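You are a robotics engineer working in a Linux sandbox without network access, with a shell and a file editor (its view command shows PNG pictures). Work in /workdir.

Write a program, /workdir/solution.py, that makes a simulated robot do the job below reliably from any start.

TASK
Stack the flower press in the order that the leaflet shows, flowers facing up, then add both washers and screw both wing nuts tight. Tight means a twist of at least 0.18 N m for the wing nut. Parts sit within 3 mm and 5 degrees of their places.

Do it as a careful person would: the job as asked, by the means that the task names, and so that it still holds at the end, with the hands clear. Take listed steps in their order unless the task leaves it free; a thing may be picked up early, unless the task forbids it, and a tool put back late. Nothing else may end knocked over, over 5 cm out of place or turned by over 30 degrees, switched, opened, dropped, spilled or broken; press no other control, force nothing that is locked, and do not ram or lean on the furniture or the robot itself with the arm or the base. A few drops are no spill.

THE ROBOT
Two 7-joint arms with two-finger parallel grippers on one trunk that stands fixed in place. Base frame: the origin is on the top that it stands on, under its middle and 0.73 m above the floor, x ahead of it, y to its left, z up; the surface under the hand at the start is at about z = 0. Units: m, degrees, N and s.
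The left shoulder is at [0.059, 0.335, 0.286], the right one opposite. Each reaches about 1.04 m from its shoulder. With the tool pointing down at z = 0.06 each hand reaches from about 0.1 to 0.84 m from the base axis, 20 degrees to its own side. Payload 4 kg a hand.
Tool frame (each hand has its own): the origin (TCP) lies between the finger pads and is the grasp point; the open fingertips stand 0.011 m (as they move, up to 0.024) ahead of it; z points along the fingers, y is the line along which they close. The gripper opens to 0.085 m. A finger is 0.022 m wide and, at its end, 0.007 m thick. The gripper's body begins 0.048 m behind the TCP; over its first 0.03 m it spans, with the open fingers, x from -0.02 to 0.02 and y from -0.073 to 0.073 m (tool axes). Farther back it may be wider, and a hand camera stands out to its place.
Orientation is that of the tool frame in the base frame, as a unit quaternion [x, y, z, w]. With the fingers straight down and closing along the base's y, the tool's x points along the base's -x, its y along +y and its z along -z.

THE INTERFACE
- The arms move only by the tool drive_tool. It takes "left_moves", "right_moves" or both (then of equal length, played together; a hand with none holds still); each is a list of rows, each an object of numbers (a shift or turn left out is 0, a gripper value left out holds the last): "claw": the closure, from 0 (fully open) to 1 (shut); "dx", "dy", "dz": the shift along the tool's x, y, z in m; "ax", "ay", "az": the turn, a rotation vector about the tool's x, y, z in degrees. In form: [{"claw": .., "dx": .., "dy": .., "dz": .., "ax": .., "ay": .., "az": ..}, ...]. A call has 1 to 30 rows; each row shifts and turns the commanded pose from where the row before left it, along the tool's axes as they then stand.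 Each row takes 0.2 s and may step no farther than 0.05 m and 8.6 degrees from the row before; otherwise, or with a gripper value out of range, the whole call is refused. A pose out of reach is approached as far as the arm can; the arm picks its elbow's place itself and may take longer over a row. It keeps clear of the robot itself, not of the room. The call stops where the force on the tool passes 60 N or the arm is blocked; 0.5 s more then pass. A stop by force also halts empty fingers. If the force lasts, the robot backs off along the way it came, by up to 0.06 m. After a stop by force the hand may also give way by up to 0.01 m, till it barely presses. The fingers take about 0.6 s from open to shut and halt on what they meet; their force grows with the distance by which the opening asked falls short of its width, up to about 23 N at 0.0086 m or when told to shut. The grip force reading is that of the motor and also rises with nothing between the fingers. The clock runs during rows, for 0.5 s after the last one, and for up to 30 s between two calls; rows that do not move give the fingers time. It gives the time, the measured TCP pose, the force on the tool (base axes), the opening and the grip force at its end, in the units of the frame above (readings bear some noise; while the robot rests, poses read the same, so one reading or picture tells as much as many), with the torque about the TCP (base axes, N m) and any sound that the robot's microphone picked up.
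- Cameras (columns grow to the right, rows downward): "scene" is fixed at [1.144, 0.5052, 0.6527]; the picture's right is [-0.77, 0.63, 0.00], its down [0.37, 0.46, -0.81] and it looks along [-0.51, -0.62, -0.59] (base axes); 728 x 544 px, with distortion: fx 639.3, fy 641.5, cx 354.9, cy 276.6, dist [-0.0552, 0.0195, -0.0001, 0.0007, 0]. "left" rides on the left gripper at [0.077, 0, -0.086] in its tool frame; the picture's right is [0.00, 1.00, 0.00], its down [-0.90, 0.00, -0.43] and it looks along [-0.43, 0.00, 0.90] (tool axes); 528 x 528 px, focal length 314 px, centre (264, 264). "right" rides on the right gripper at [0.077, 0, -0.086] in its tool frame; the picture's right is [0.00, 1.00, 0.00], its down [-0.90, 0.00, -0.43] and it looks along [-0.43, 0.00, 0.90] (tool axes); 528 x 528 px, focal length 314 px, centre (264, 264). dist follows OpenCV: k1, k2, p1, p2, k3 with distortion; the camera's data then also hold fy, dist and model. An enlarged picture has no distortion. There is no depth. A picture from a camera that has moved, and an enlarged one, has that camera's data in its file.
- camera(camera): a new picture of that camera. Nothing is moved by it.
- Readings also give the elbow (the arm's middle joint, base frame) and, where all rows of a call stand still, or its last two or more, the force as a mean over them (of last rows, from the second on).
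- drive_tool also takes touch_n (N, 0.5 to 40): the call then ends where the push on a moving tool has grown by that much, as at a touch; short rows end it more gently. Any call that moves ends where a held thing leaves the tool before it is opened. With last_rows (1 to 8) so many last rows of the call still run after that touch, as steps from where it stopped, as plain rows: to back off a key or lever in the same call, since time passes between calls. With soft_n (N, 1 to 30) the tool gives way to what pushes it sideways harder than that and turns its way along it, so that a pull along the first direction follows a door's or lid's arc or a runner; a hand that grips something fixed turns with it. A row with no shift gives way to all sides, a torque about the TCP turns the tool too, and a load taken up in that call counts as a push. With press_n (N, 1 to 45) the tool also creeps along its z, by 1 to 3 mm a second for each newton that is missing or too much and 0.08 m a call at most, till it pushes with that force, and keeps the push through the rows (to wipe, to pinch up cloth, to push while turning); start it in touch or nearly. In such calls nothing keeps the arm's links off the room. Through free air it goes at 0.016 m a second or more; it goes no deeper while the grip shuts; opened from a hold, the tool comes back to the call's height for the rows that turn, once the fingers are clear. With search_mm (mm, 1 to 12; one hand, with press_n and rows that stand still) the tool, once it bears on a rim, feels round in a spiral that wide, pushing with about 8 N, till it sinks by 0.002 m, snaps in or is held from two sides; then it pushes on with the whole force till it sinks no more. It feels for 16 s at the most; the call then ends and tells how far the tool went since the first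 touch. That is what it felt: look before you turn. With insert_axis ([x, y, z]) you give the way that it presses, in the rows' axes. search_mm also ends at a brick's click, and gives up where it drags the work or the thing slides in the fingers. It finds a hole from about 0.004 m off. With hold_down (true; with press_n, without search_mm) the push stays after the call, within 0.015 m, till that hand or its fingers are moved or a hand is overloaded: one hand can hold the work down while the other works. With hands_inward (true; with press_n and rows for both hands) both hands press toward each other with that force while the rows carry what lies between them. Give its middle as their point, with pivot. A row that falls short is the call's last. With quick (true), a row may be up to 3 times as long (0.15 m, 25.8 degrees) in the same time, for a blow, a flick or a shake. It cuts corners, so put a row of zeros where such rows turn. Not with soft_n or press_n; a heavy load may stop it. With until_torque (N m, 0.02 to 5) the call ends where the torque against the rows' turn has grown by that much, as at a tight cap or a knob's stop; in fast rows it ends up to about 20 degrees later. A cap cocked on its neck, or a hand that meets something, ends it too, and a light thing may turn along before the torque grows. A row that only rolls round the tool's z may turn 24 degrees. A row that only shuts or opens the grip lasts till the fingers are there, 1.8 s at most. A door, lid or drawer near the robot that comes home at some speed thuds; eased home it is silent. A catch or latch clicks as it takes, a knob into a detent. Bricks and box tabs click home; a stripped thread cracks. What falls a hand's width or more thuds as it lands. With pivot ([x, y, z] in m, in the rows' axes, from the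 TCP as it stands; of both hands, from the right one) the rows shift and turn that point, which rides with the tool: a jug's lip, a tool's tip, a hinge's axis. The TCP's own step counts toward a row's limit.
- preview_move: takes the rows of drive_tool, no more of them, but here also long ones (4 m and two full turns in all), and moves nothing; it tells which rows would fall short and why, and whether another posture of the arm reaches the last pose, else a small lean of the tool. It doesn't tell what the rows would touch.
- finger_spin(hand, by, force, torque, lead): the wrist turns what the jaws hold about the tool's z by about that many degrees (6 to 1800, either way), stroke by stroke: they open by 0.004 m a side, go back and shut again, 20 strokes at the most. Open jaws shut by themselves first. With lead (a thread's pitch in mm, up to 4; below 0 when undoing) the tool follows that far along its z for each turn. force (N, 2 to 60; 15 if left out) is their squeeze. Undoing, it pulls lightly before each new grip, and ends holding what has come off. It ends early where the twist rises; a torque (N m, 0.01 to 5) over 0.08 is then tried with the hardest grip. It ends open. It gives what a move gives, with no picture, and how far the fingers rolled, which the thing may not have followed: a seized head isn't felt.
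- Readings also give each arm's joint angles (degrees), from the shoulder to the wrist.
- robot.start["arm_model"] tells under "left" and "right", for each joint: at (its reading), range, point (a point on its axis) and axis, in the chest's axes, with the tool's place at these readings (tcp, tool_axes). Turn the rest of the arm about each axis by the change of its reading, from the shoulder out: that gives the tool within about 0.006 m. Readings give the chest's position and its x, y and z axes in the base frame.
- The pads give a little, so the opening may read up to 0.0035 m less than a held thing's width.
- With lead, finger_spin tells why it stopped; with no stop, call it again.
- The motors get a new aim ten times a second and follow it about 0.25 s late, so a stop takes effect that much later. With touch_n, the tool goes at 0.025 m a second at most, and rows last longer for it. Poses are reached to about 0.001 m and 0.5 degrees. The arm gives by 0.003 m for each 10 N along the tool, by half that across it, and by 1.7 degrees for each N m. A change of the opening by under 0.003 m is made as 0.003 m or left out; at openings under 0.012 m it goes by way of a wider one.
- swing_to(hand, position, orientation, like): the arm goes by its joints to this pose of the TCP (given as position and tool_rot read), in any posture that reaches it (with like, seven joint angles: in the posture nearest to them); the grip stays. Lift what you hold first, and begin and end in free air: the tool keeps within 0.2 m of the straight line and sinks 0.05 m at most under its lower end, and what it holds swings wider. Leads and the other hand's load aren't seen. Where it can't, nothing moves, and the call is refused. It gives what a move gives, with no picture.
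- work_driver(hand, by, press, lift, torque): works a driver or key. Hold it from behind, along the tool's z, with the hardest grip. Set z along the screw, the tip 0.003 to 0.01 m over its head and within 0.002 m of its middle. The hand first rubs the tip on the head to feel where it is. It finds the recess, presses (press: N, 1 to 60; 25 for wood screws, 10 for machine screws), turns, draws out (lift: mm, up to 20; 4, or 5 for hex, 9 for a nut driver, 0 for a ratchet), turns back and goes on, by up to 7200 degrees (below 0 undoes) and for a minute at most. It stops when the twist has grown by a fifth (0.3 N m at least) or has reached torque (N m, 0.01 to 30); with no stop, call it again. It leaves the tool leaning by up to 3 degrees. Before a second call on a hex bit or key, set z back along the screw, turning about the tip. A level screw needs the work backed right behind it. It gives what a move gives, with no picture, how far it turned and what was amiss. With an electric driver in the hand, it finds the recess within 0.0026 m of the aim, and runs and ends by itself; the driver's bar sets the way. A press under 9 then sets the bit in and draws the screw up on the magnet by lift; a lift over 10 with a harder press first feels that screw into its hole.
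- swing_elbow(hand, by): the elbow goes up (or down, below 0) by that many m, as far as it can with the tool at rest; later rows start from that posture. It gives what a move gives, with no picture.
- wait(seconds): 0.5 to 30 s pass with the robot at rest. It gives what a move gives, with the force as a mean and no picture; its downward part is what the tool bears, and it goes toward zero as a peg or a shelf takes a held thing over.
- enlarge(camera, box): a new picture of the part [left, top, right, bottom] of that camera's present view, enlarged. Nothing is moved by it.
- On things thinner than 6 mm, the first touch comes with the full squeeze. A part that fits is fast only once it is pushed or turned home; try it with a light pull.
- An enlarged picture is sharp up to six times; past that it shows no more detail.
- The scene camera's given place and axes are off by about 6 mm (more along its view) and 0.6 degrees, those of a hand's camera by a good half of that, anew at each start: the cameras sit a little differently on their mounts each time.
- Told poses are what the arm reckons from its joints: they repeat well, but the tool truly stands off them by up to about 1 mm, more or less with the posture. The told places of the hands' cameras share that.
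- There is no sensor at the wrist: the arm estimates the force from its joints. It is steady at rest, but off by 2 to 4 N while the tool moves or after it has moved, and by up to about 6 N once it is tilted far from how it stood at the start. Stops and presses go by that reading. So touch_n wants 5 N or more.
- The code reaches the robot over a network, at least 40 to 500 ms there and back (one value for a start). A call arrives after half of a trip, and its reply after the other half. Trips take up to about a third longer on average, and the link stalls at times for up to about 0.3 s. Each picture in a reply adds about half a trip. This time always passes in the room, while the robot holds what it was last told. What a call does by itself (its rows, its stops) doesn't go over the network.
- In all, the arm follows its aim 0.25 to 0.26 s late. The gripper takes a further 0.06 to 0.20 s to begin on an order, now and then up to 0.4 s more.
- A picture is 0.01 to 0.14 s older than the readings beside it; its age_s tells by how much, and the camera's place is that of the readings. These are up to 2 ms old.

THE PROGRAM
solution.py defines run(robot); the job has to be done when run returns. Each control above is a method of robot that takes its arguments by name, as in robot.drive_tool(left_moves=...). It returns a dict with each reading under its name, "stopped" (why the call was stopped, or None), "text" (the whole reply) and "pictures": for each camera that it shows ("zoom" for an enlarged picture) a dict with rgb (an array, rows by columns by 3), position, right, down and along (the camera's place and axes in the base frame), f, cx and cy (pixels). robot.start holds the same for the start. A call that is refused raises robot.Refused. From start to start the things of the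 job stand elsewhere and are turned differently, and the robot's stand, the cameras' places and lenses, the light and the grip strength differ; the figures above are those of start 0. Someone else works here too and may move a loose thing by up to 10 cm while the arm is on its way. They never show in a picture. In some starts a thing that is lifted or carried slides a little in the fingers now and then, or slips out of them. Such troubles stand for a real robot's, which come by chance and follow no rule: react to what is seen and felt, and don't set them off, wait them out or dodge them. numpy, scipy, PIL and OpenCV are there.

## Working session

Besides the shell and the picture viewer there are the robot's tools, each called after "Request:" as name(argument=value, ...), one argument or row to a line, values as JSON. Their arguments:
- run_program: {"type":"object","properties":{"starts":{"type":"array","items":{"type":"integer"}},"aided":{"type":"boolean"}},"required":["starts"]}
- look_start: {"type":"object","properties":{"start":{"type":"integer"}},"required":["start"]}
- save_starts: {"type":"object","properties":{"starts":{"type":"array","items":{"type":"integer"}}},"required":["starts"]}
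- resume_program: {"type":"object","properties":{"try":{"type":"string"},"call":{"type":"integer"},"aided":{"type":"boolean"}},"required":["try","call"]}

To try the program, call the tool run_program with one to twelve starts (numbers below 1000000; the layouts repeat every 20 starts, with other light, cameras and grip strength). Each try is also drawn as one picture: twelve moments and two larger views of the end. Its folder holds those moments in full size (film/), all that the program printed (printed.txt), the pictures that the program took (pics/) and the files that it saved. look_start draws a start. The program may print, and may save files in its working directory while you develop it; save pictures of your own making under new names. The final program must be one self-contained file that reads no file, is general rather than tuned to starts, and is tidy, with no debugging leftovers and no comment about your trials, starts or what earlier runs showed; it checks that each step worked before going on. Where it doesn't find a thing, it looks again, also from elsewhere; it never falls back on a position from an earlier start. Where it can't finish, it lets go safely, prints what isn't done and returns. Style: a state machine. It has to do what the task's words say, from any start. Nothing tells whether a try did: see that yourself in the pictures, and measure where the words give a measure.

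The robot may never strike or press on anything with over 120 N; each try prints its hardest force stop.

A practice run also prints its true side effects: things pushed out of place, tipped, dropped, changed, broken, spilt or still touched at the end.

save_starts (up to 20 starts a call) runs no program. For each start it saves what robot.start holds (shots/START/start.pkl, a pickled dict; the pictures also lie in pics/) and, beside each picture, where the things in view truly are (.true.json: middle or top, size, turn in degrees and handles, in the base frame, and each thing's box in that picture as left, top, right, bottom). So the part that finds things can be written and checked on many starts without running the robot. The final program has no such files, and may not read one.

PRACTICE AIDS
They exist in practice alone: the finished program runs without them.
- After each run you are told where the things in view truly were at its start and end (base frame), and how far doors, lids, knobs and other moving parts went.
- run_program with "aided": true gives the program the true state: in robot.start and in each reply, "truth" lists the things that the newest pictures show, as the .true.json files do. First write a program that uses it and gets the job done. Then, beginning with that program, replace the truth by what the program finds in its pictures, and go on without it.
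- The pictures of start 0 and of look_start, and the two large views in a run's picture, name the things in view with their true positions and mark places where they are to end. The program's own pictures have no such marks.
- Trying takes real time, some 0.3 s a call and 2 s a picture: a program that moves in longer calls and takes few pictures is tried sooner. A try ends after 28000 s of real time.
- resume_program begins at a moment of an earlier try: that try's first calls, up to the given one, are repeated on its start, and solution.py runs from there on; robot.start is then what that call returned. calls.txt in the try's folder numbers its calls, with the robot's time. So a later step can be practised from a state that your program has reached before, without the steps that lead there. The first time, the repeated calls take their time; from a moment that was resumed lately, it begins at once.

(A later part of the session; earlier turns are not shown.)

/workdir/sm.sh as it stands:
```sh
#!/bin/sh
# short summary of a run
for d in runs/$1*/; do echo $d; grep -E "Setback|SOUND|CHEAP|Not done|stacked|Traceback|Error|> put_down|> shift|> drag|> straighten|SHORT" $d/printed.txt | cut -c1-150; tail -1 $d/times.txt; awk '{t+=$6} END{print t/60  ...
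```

```bash
cd /workdir && cp -r dev dev_ctx13 && ./sm.sh 050; wc -l dev/p*.py; cat build.sh; cat dev/dbg.py
```

```text
runs/050_start1001/
Setback: the board is not in sight.
> put_down ('spacer', 0) t 351.8 n 252 cpu 63
> straighten_press ('nut', -1) t 964.5 n 633 cpu 127
The press is stacked and both wing nuts are tight.
784 drive_tool sim 4.8 real 3.8
61.2983 min
runs/050_start1010/
> put_down ('spacer', 0) t 334.0 n 238 cpu 48
Setback: no arm can get there.
> straighten_press ('nut', -1) t 1093.6 n 671 cpu 132
The press is stacked and both wing nuts are tight.
811 swing_to sim 5.3 real 3.9
66.5533 min
runs/050_start1012/
> put_down ('spacer', 0) t 338.7 n 239 cpu 49
> shift_nut ('nut', -1) t 830.8 n 543 cpu 106
> put_down ('nut', -1) t 834.5 n 545 cpu 106
> straighten_press ('nut', -1) t 1009.0 n 629 cpu 117
The press is stacked and both wing nuts are tight.
753 drive_tool sim 5.6 real 4.2
57.1933 min
runs/050_start1014/
> put_down ('spacer', 0) t 315.8 n 238 cpu 50
Setback: the washer did not go over the bolt.
Setback: the washer did not go over the bolt.
Setback: the washer did not go over the bolt.
> put_down ('washer', 1) t 462.4 n 339 cpu 61
     SHORT [ 0.615 -0.073  0.116 50.215  8.316] [ 0.61  -0.078  0.113 49.08   8.517] clock: 466.0
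Setback: the right arm fell short.
> straighten_press ('nut', -1) t 915.0 n 579 cpu 99
> shift_nut ('nut', -1) t 946.9 n 599 cpu 106
> put_down ('nut', -1) t 950.4 n 601 cpu 106
The press is stacked and both wing nuts are tight.
838 drive_tool sim 5.3 real 3.7
73.3 min
runs/050_start1019/
> shift_nut ('nut', 1) t 417.5 n 329 cpu 61
> put_down ('nut', 1) t 420.4 n 331 cpu 61
> straighten_press ('nut', -1) t 913.3 n 577 cpu 110
The press is stacked and both wing nuts are tight.
696 swing_to sim 2.5 real 2.0
54.315 min
runs/050_start1020/
> shift_nut ('nut', 1) t 484.2 n 340 cpu 63
> put_down ('nut', 1) t 487.3 n 342 cpu 63
> shift_nut ('nut', -1) t 850.6 n 526 cpu 100
> put_down ('nut', -1) t 854.2 n 528 cpu 100
> straighten_press ('nut', -1) t 1009.8 n 596 cpu 108
The press is stacked and both wing nuts are tight.
727 drive_tool sim 4.4 real 3.7
64.89 min
runs/050_start1022/
> put_down ('lavender', 0) t 297.8 n 222 cpu 48
Setback: the press is not in sight.
> straighten_press ('nut', -1) t 979.5 n 635 cpu 127
The press is stacked and both wing nuts are tight.
744 drive_tool sim 3.5 real 2.6
56.9283 min
runs/050_start1033/
Setback: the washer did not go over the bolt.
> put_down ('nut', 1) t 530.0 n 371 cpu 67
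> shift_nut ('nut', 1) t 566.9 n 389 cpu 71
> put_down ('nut', 1) t 570.4 n 391 cpu 71
> shift_nut ('nut', 1) t 629.6 n 435 cpu 85
> put_down ('nut', 1) t 632.5 n 437 cpu 85
> put_down ('nut', 1) t 657.2 n 456 cpu 90
Setback: the nut is not where it was seen.
Setback: the fingers missed the nut.
Setback: the nut slipped out of the fingers.
The press is stacked and both wing nuts are tight.
784 drive_tool sim 5.1 real 4.0
49.295 min
   132 dev/p1_geometry.py
   262 dev/p2_vision.py
   496 dev/p3_parts.py
   448 dev/p4_arm.py
  1093 dev/p5_job.py
  2431 total
#!/bin/sh
cd /workdir; cat dev/p[0-9]*.py "$@" > solution.py; python3 -m py_compile solution.py
# dev only
import pickle,time
np.set_printoptions(precision=4,suppress=True,linewidth=200)
def rep(a,tag=''):
    p=a.pose
    print('    ',tag,a.side[0],'p',(p[:3]*1000).round(1),p[3:].round(1),'err',((a.frame-a.aim)[:3,3]*1000).round(1),'F',a.read('ft_force'),'w',a.opening,(a.reading['stopped'] or '')[:90],a.reading.get('sound') or '',flush=True)
def note(*a): print('    ',*[np.round(x,3) if isinstance(x,(float,np.floating,np.ndarray)) else x for x in a],flush=True)
def note_state(job,state):
    if state.__name__!='next_step': print('>',state.__name__,job.steps[job.done] if job.done<len(job.steps) else '','t',getattr(job.robot,'clock',0),'n',getattr(job.robot,'n',0),'cpu %.0f'%time.process_time(),flush=True)
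def slip_text(a,b):
    s=invert(a)@b
    return '%s %s'%((s[:3,3]*1000).round(1),np.degrees(cv2.Rodrigues(s[:3,:3])[0].ravel()).round(1))
def stock_text(found): return ' | '.join('%s %.0f,%.0f,%.1f y%.0f t%.0f s%.2f%s'%(p.kind,*(p.centre*1000),p.yaw,tilt_of(p.frame),p.score,' under '+p.under if p.under else '') for p in found)
def posture_text(a):
    q=np.array(a.read('joint angles')); S=np.arange(-90,91,2.)
    s=S[np.argmin([np.linalg.norm(a.posture(a.pose,x)[1]-a.read('elbow')) for x in S])]
    return 'q %s %s swivel %d %s'%(a.side[0],q.round().astype(int).tolist(),s,slip_text(a.aim,a.frame))
def stroke_text(a):
    T=[(t['centre'],t['yaw']) for t in a.reading.get('truth') or [] if ('nut' in t['name'] and t['centre'][2]>0.04 and gap(t['centre'],a.pose)<0.03) or 'base' in t['name']]
    return '%s az %.0f F %s Tz %.2f w %.1f %s %s'%((a.pose[:3]*1000).round(1),a.pose[3],a.read('ft_force'),a.read('torque')[2],a.opening*1000,T or '',a.reading.get('sound') or '')
_n=[0]; _shown=[]
def show(views,pts,frame,support=None): _shown[:]=[views,pts,frame,support]
def save_shown(name):
    views,pts,frame,support=_shown; ims=[]
    for v in views:
        im=np.clip(v.rgb*(0.6+0.4*v.clear[...,None]),0,255).astype(np.uint8)[:,:,::-1].copy()
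        for i,u in enumerate(v.project(apply(frame,pts))):
            s=1 if support is None else support[i]
            if abs(u).max()<5000: cv2.circle(im,(int((u[0]-.5)*16),int((u[1]-.5)*16)),16,(0,255,0) if s==1 else (0,0,255) if s==0 else (255,0,0),-1,cv2.LINE_AA,4)
        ims.append(im)
    cv2.imwrite(name,np.hstack(ims))
def truth_survey(job,truth):
    job.loose=[]
    for t in truth:
        n=t['name']; c=np.array(t['centre'])
        if 'leaflet' in n: job.room.leaflet=level_frame(at_height(c,0)+0.0965*heading(t['yaw']-90),t['yaw'])
        elif n=='press base': job.room.press=level_frame(at_height(c,BOARD_Z),t['yaw'])
        elif n=='washer': job.loose.append(Part('washer',level_frame(at_height(c,0.0166),0.)))
        elif n=='wing nut': job.loose.append(Part('nut',level_frame(at_height(c,BOARD_Z),t['yaw']-90)@NUT_LYING))
        else:
            k='spacer' if 'spacer' in n else 'lid' if 'lid' in n else n.split()[0]
            job.loose.append(Part(k,level_frame(at_height(c,t['foot_top_z'][0]+THICKNESS[k]),t['yaw'])))
    job.plan_steps(['spacer','fern','spacer','poppy','spacer','marigold','spacer','lavender','spacer','lid'])
def dump(job):
    if not hasattr(job.robot,'n'): return ''
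    st={k:v for k,v in job.__dict__.items() if k not in('arms','room','robot','overview','arm','to_calibrate','loose','random')}
    st['loose']=[(p.kind,p.frame,p.score,p.under) for p in job.loose]
    arms=[{k:v for k,v in a.__dict__.items() if k not in('room','robot','lens','load')} for a in job.arms]
    for a in arms: a['reading']={k:v for k,v in a['reading'].items() if k not in('pictures','text','truth','arm_model')}
    lens=[{k:v for k,v in a.lens.__dict__.items() if k not in('rgb','clear')} for a in job.arms]
    name='job%d.pkl'%job.robot.n
    pickle.dump((st,arms,job.room.__dict__,lens,job.arms.index(job.arm)),open(name,'wb'))
    return name
def restore(robot,name):
    st,arms,room,lens,active=pickle.load(open(name,'rb'))
    job=Job.__new__(Job); job.misses=0; job.tight_at={}; job.nut_heights={}; job.turned=0; job.press_home=None; job.__dict__.update(st); job.robot=robot; job.room=Room(); job.room.__dict__.update(room); job.room.holder=None
    job.loose=[Part(*p) for p in st['loose']]; job.arms=[]; job.to_calibrate=[]; job.random=np.random.default_rng(0)
    for d,l in zip(arms,lens):
        a=Arm.__new__(Arm); a.gains=1.0; a.__dict__.update(d); a.robot=robot; a.room=job.room; a.load=None; job.arms.append(a)
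        a.lens=View.__new__(View); a.lens.__dict__.update(l)
    job.arm=job.arms[active]
    return job
class Counted:
    def __init__(s,r,n=0): s.r=r; s.n=n; s.start=r.start; s.Refused=r.Refused; s.clock=0
    def __getattr__(s,k):
        f=getattr(s.r,k)
        def g(**kw):
            s.n+=1; t=time.time(); c=s.clock; s.last=f(**kw); s.clock=s.last.get('clock',s.clock)
            with open('times.txt','a') as o: o.write('%d %s sim %.1f real %.1f\n'%(s.n,k,s.clock-c,time.time()-t))
            if s.last.get('sound'): print('     SOUND',s.last['sound'])
            return s.last
        return g
def run(robot):
    job=Job(Counted(robot)); job.run(job.next_step)
```

```bash
cd /workdir && cat dev/p1_geometry.py dev/p2_vision.py
```

```text
"""Assemble a flower press with a two-armed robot.

The leaflet gives the order of the sheets. Each sheet, the lid and the washers are
threaded onto the two bolts of the base; each wing nut is stood up, set on its bolt
and turned until it is tight. The file holds, in this order: geometry, vision, the
arms, and the state machine that does the job.
"""
import copy
import itertools
from collections import Counter
from dataclasses import dataclass
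from functools import partial

import cv2
import numpy as np
from scipy.optimize import least_squares
from scipy.spatial.transform import Rotation

# The kit; lengths are in metres.
PLATE_SIZE = (0.160, 0.055)
HOLE_X = 0.066
HOLE_RADIUS = 0.0038
FLOWERS = ("fern", "poppy", "marigold", "lavender")
KIT = (*FLOWERS, *5 * ["spacer"], "lid")
THICKNESS = {"base": 0.014, "lid": 0.012, "spacer": 0.004, **dict.fromkeys(FLOWERS, 0.0025)}
BOARD_SIZE = (0.76, 0.33)
BOARD_COLOUR = (110, 128, 142)
BOARD_Z = 0.008
RAIL_Z = 0.015
BOLT_TOP_Z = 0.074
BOLT_RADIUS = 0.003
BOLT_FLAT_RADIUS = 0.002
BOLT_CHAMFER = 0.0012
WASHER_RADIUS = 0.009
WASHER_BORE = 0.0033
WASHER_THICKNESS = 0.0016
HUB_RADIUS = 0.0067
HUB_HEIGHT = 0.009
WING_RADIUS = 0.017
WING_TIP = 0.012
NUT_HEIGHT = 0.0186
THREAD_PITCH = 0.001
WING_OUTLINE = 0.001 * np.array([(6.7, 1.5), (9.2, 2.2), (16.5, 10.5), (16.9, 12.0), (16.2, 16.0),
                                 (14.9, 17.9), (13.0, 18.6), (9.7, 18.0), (8.6, 16.8), (5.2, 9.0)])
LEAFLET_SIZE = (0.420, 0.3035)
LEAFLET_SLOPE = np.radians(60.0)
LEAFLET_CELL = (0.0803, 0.088)
LEAFLET_TOP_ROW = 0.0765

UP = np.array([0.0, 0.0, 1.0])


class Setback(Exception):
    """A step did not work out; the state machine decides how to go on."""


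# ---------------------------------------------------------------- geometry

def unit(v):
    return v / np.maximum(np.linalg.norm(v, axis=-1, keepdims=True), 1e-12)


def wrap(angle, period=360.0):
    return (angle + period / 2) % period - period / 2


def heading(angle):
    """Level unit vector at an angle (degrees) from the base's x."""
    a = np.radians(angle)
    return np.stack([np.cos(a), np.sin(a), np.zeros_like(a)], axis=-1)


def bearing(v):
    return float(np.degrees(np.arctan2(v[1], v[0])))


def at_height(point, z):
    return np.array([point[0], point[1], z])


def gap(a, b):
    """Level distance between two points."""
    return float(np.hypot(a[0] - b[0], a[1] - b[1]))


def rigid(rotation, origin):
    frame = np.eye(4)
    frame[:3, :3], frame[:3, 3] = rotation, origin
    return frame


def level_frame(origin, yaw):
    return rigid(Rotation.from_euler("z", yaw, degrees=True).as_matrix(), origin)


def translated(frame, shift):
    return rigid(frame[:3, :3], frame[:3, 3] + shift)


def nudge(step):
    """Frame for a small shift (m) and rotation vector (radians)."""
    return rigid(cv2.Rodrigues(np.array(step[3:6], float))[0], step[:3])


def apply(frame, points):
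    return np.asarray(points) @ frame[:3, :3].T + frame[:3, 3]


def invert(frame):
    return rigid(frame[:3, :3].T, -frame[:3, :3].T @ frame[:3, 3])


def tilt_of(frame):
    return float(np.degrees(np.arccos(np.clip(frame[2, 2], -1, 1))))


def box_corners(xs, ys, zs):
    return np.array(list(itertools.product(xs, ys, zs)))


def ring(radius, count, z=0.0):
    """Points on a circle about the z axis, and their outward normals."""
    normals = heading(np.arange(count) * 360.0 / count)
    return normals * radius + z * UP, normals


def fingertip_reach(opening):
    """How far the fingertips stand ahead of the TCP; they swing forward as they close."""
    return float(np.interp(opening, [0.0, 0.017, 0.034, 0.055, 0.07, 0.085],
                           [0.0240, 0.0238, 0.0227, 0.0196, 0.0160, 0.0110]))


# ---------------------------------------------------------------- vision

def balanced(rgb, gains):
    """Colours with a cast taken out; a channel that was burnt out is made as bright as the brightest."""
    burnt, rgb = np.clip((rgb - 235) / 18, 0, 1), rgb * np.float32(gains)
    return rgb + burnt * (rgb.max(-1, keepdims=True) - rgb)


class View:
    """A picture with the camera that took it. `mount` corrects the camera's told place, `gains` its colours."""

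    def __init__(self, picture, mount=None, gains=1.0):
        axes = np.column_stack([picture["right"], picture["down"], picture["along"]])
        self.told = rigid(Rotation.from_matrix(axes).as_matrix(), picture["position"])
        self.mount = np.eye(4) if mount is None else mount
        self.focal = np.array([picture["f"], picture.get("fy", picture["f"])], float)
        self.centre = np.array([picture["cx"], picture["cy"]], float)
        self.dist = picture.get("dist")
        self.rgb = balanced(cv2.GaussianBlur(np.asarray(picture["rgb"], np.float32), (0, 0), 0.7), gains)
        self.size = np.array(self.rgb.shape[1::-1])
        self.clear = np.ones(self.rgb.shape[:2], np.float32)
        self.tool = None

    @property
    def frame(self):
        return self.told @ self.mount

    def project(self, points):
        local = apply(invert(self.frame), points)
        flat = local[..., :2] / np.maximum(local[..., 2:], 1e-3)
        if self.dist is not None:
            r2 = np.minimum((flat ** 2).sum(-1, keepdims=True), 1.0)
            flat = flat * (1 + self.dist[0] * r2 + self.dist[1] * r2 ** 2)
        return flat * self.focal + self.centre

    def pixels_per_metre(self, point):
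        return self.focal[0] / max(apply(invert(self.frame), point)[2], 0.02)

    def at_level(self, point, z):
        """The place at another height that lies on the same line of sight as a point."""
        eye = self.frame[:3, 3]
        return eye + (point - eye) * (eye[2] - z) / (eye[2] - point[2])

    def settle(self, frame, z, tolerance):
        """One picture tells little of distance: a fitted frame that is near an expected height is put at it."""
        return rigid(frame[:3, :3], self.at_level(frame[:3, 3], z)) if abs(frame[2, 3] - z) < tolerance else frame

    def without(self, *bodies):
        """The same picture, but searches leave out what lies behind the convex bodies with these corners."""
        view = copy.copy(self)
        view.clear = self.clear.copy()
        for corners in bodies:
            outline = np.clip(self.project(corners), -2e4, 2e4).astype(np.int32)
            cv2.fillConvexPoly(view.clear, cv2.convexHull(outline), 0.0)
        return view

    def sample(self, pixels):
        """Colours at a 2-D array of pixel places, and whether each place is in clear view."""
        places = np.clip(pixels - 0.5, -1e4, 1e4).astype(np.float32)
        colours = cv2.remap(self.rgb, places, None, cv2.INTER_LINEAR, borderMode=cv2.BORDER_REPLICATE)
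        return colours, cv2.remap(self.clear, places, None, cv2.INTER_LINEAR) > 0.99

    def sees(self, points):
        return self.sample(self.project(np.atleast_2d(points))[None])[1][0]


class Patch:
    """A picture redrawn to scale on a rectangle in the xy plane of a frame."""

    def __init__(self, view, frame, size, pitch):
        self.frame, self.pitch = frame, pitch
        counts = [int(round(s / pitch / 2)) for s in size]
        self.x, self.y = np.meshgrid(*[np.arange(-n, n + 1) * pitch for n in counts])
        self.points = apply(frame, np.stack([self.x, self.y, 0 * self.x], -1))
        self.rgb, self.seen = view.sample(view.project(self.points))

    def colour(self, where=True):
        chosen = self.seen & where
        return np.median(self.rgb[chosen], axis=0) if chosen.any() else np.zeros(3)


def log_colour(rgb):
    return np.log(rgb + 12.0)


def shifted(image, dx, dy):
    """The image as seen from a place dx, dy pixels farther on."""
    return cv2.warpAffine(image, np.float32([[1, 0, -dx], [0, 1, -dy]]), image.shape[1::-1])


def best_peaks(score, floor, spacing, most):
    """Rows and columns of the highest separate peaks of a score map."""
    score = score.copy()
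    for _ in range(most):
        row, column = np.unravel_index(np.argmax(score), score.shape)
        if score[row, column] < floor:
            return
        yield row, column
        cv2.circle(score, (int(column), int(row)), int(spacing), -1e9, -1)


def find_rectangle(patch, feature, size, contrast):
    """The rectangle of this size inside which the feature stands out most: (score, centre, yaw)."""
    rows, columns = patch.seen.shape
    side = int(np.hypot(rows, columns)) + 2
    length, width = size[0] / patch.pitch, size[1] / patch.pitch
    layers = np.dstack([feature(patch.rgb), patch.seen]).astype(np.float32)
    best = np.full((rows, columns), -1.0, np.float32)
    best_angle = np.zeros((rows, columns))
    for angle in np.arange(0.0, 180.0, 2.0):
        turn = cv2.getRotationMatrix2D(((columns - 1) / 2, (rows - 1) / 2), angle, 1.0)
        turn[:, 2] += (side - columns) / 2, (side - rows) / 2
        turned = cv2.warpAffine(layers, turn, (side, side))
        sides = []
        for dx, dy, span, offset in ((0, 1, (int(length), 1), width / 2), (1, 0, (1, int(width)), length / 2)):
            ahead, behind = shifted(turned, 2 * dx, 2 * dy), shifted(turned, -2 * dx, -2 * dy)
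            rise = (ahead[..., 0] - behind[..., 0]) * (ahead[..., 1] * behind[..., 1] > 0.99)
            rise = cv2.blur(np.clip(rise / contrast, -1, 1), span)
            sides += [shifted(rise, -offset * dx, -offset * dy), -shifted(rise, offset * dx, offset * dy)]
        score = 0.3 * (sides[0] + sides[1]) + 0.2 * (sides[2] + sides[3])
        score = cv2.warpAffine(score, turn, (columns, rows), flags=cv2.INTER_LINEAR | cv2.WARP_INVERSE_MAP)
        best_angle[score > best] = angle
        best = np.maximum(best, score)
    peak = np.unravel_index(best.argmax(), best.shape)
    return float(best[peak]), patch.points[peak], bearing(patch.frame[:3, 0]) + best_angle[peak]


def edge_directions(patch):
    """Cosine and sine of twice each edge's direction, highest on the crest of clear edges."""
    light = log_colour(patch.rgb)
    gx, gy = (cv2.Sobel(light, cv2.CV_32F, *order, scale=0.125) for order in ((1, 0), (0, 1)))
    xx, xy, yy = (gx * gx).sum(-1), (gx * gy).sum(-1), (gy * gy).sum(-1)
    seen = cv2.erode(patch.seen.astype(np.float32), np.ones((3, 3)))
    weight = seen / (0.6 * (xx + yy) + cv2.GaussianBlur(xx + yy, (0, 0), 3.5) + 0.008 ** 2)
    return (xx - yy) * weight, 2 * xy * weight


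def cast_flat(points, eye):
    """Where points appear in the xy plane when seen from the eye."""
    return (eye + (points - eye) * (eye[2] / (eye[2] - points[..., 2:])))[..., :2]


def outline_scores(view, outline, frame, size, pitch, yaws=(0.0,)):
    """Slide an outline over a region of the frame's xy plane; scores are about 1 where edges bear it out.

    Gives the region's patch and, for each place in it, the best score and the yaw that gave it.
    """
    eye = apply(invert(frame), view.frame[:3, 3])
    half = int(np.linalg.norm(cast_flat(outline[0], eye), axis=1).max() / pitch) + 2
    patch = Patch(view, frame, np.add(size, 2 * half * pitch), pitch)
    fields = edge_directions(patch)
    best, best_yaw = np.zeros((2, *patch.seen.shape), np.float32)
    for yaw in yaws:
        flat, ahead = (cast_flat(apply(level_frame(0 * UP, yaw), points), eye) / pitch
                       for points in (outline[0], outline[0] + 1e-4 * outline[2]))
        tx, ty = unit(ahead - flat).T
        score = 0.0
        for field, weights in zip(fields, (ty * ty - tx * tx, -2 * tx * ty)):
            kernel = np.zeros((2 * half + 1, 2 * half + 1), np.float32)
            for corner in itertools.product((0, 1), repeat=2):
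                cells = np.floor(flat).astype(int) + corner
                np.add.at(kernel, tuple((cells + half).T[::-1]), weights * np.prod(1 - np.abs(flat - cells), axis=1))
            score = score + cv2.filter2D(field, -1, kernel / len(flat))
        best_yaw[score > best] = yaw + bearing(frame[:3, 0])
        best = np.maximum(best, score)
    return patch, best * (np.abs(patch.x) <= size[0] / 2) * (np.abs(patch.y) <= size[1] / 2), best_yaw


def seek(view, outline, guess, radius, pitch):
    """The place, level with a guess and near it, where an outline fits best, and its score."""
    patch, score, _ = outline_scores(view, outline, level_frame(guess, 0.0), (2 * radius, 2 * radius), pitch)
    peak = np.unravel_index(score.argmax(), score.shape)
    near = np.hypot(patch.x - patch.x[peak], patch.y - patch.y[peak]) < 4 * pitch
    crest = np.maximum(score - 0.7 * score[peak], 1e-9) * near
    return (patch.points * crest[..., None]).sum((0, 1)) / crest.sum(), float(score[peak])


def match_edges(view, points, normals, reach, feature=None):
    """Look along each outline normal for the edge.

    With a feature, the edge is its steepest outward fall; without, the innermost strong
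    change of colour. Gives the edge pixels, the normals in the picture and which were found.
    """
    pixels = view.project(points)
    tangents = unit(view.project(points + 1e-4 * normals[1]) - pixels)
    across = tangents[:, ::-1] * [1, -1]
    outward = view.project(points + 1e-4 * normals[0]) - pixels
    across *= np.where((across * outward).sum(-1, keepdims=True) < 0, -1, 1)
    scale = view.pixels_per_metre(points.mean(0))
    span = int(max(reach * scale, 2.0) * 2) + 2
    steps = np.arange(-span, span + 1) / 2
    line = pixels[:, None] + steps[None, :, None] * across[:, None]
    looks = [view.sample(line + side * tangents[:, None]) for side in (-1.5, 0.0, 1.5)]
    colours = np.mean([look[0] for look in looks], axis=0)
    if feature is None:
        strength = np.linalg.norm(colours[:, 2:] - colours[:, :-2], axis=-1) / (colours.mean((1, 2))[:, None] + 20)
    else:
        values = feature(colours)
        strength = values[:, :-2] - values[:, 2:]
    inner = strength[:, 1:-1]
    crest = (inner >= strength[:, :-2]) & (inner > strength[:, 2:]) & (inner > 0.035)
    crest &= inner >= (0.45 if feature is None else 0.999) * (inner * crest).max(1, keepdims=True)
    index = crest.argmax(1) + 1
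    before, here, after = (strength[np.arange(len(points)), index + k] for k in (-1, 0, 1))
    offset = steps[index + 1] + 0.25 * (after - before) / np.maximum(2 * here - before - after, 1e-6)
    seen = looks[1][1].all(1)
    return pixels + offset[:, None] * across, across, crest.any(1) & seen, seen


def fit_outline(views, outline, frame, spread, reaches, feature=None):
    """Move a frame until the outline that rides on it lies on the edges in the pictures.

    `outline` is (points, outward normals, tangents) in the frame; `spread` says how far the
    frame may be off along and about its own axes. Gives the frame and its support: the share
    of the outline in sight that edges bear out, or 0 if too little of it is in sight.
    """
    points, directions = outline[0], np.array(outline[1:])
    spread, step = np.asarray(spread, float), np.zeros(6)

    def misses(scaled, matches):
        placed = apply(frame @ nudge(scaled * spread), points)
        return [((view.project(placed) - edge) * across).sum(-1)
                for view, (edge, across, _, _) in zip(views, matches)]

    for reach in reaches:
        now = frame @ nudge(step * spread)
        matches = [match_edges(view, apply(now, points), directions @ now[:3, :3].T, reach, feature)
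                   for view in views]
        slack = [max(0.5, reach * view.pixels_per_metre(now[:3, 3]) / 5) for view in views]

        def residuals(scaled):
            parts = [(miss / s)[match[2]] for miss, s, match in zip(misses(scaled, matches), slack, matches)]
            errors = np.concatenate(parts)
            return np.concatenate([np.sign(errors) * np.sqrt(np.log1p(errors ** 2)), scaled])

        step = least_squares(residuals, step, max_nfev=15).x
    borne = [match[2] & (np.abs(miss) < 2.5 * s) for miss, s, match in zip(misses(step, matches), slack, matches)]
    seen = np.any([match[3] for match in matches], axis=0)
    frame = frame @ nudge(step * spread)
    show(views, points, frame, np.where(seen, np.any(borne, axis=0), np.nan))
    return frame, float(np.any(borne, axis=0)[seen].mean()) if seen.mean() > 0.35 else 0.0


def rectangle_outline(size, hole_places=()):
    """Edge of a rectangle about the origin, and the rims of the holes in it."""
    x, y = size[0] / 2, size[1] / 2
    pairs = [((t * x, s * y, 0), (0, s, 0)) for s in (1, -1) for t in np.linspace(-0.96, 0.96, 36)]
    pairs += [((s * x, t * y, 0), (s, 0, 0)) for s in (1, -1) for t in np.linspace(-0.9, 0.9, 16)]
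    pairs += [(p + (place, 0, 0), -n) for place in hole_places for p, n in zip(*ring(HOLE_RADIUS, 20))]
    points, normals = np.array(pairs, float).transpose(1, 0, 2)
    return points, normals, np.cross(UP, normals)


def ring_outline(radius, bore=None):
    """Outline of a flat disc, or of a ring if it has a bore."""
    points, normals = ring(radius, 60)
    if bore:
        rim, outward = ring(bore, 30)
        points, normals = np.vstack([points, rim]), np.vstack([normals, -outward])
    return points, normals, np.cross(UP, normals)
```

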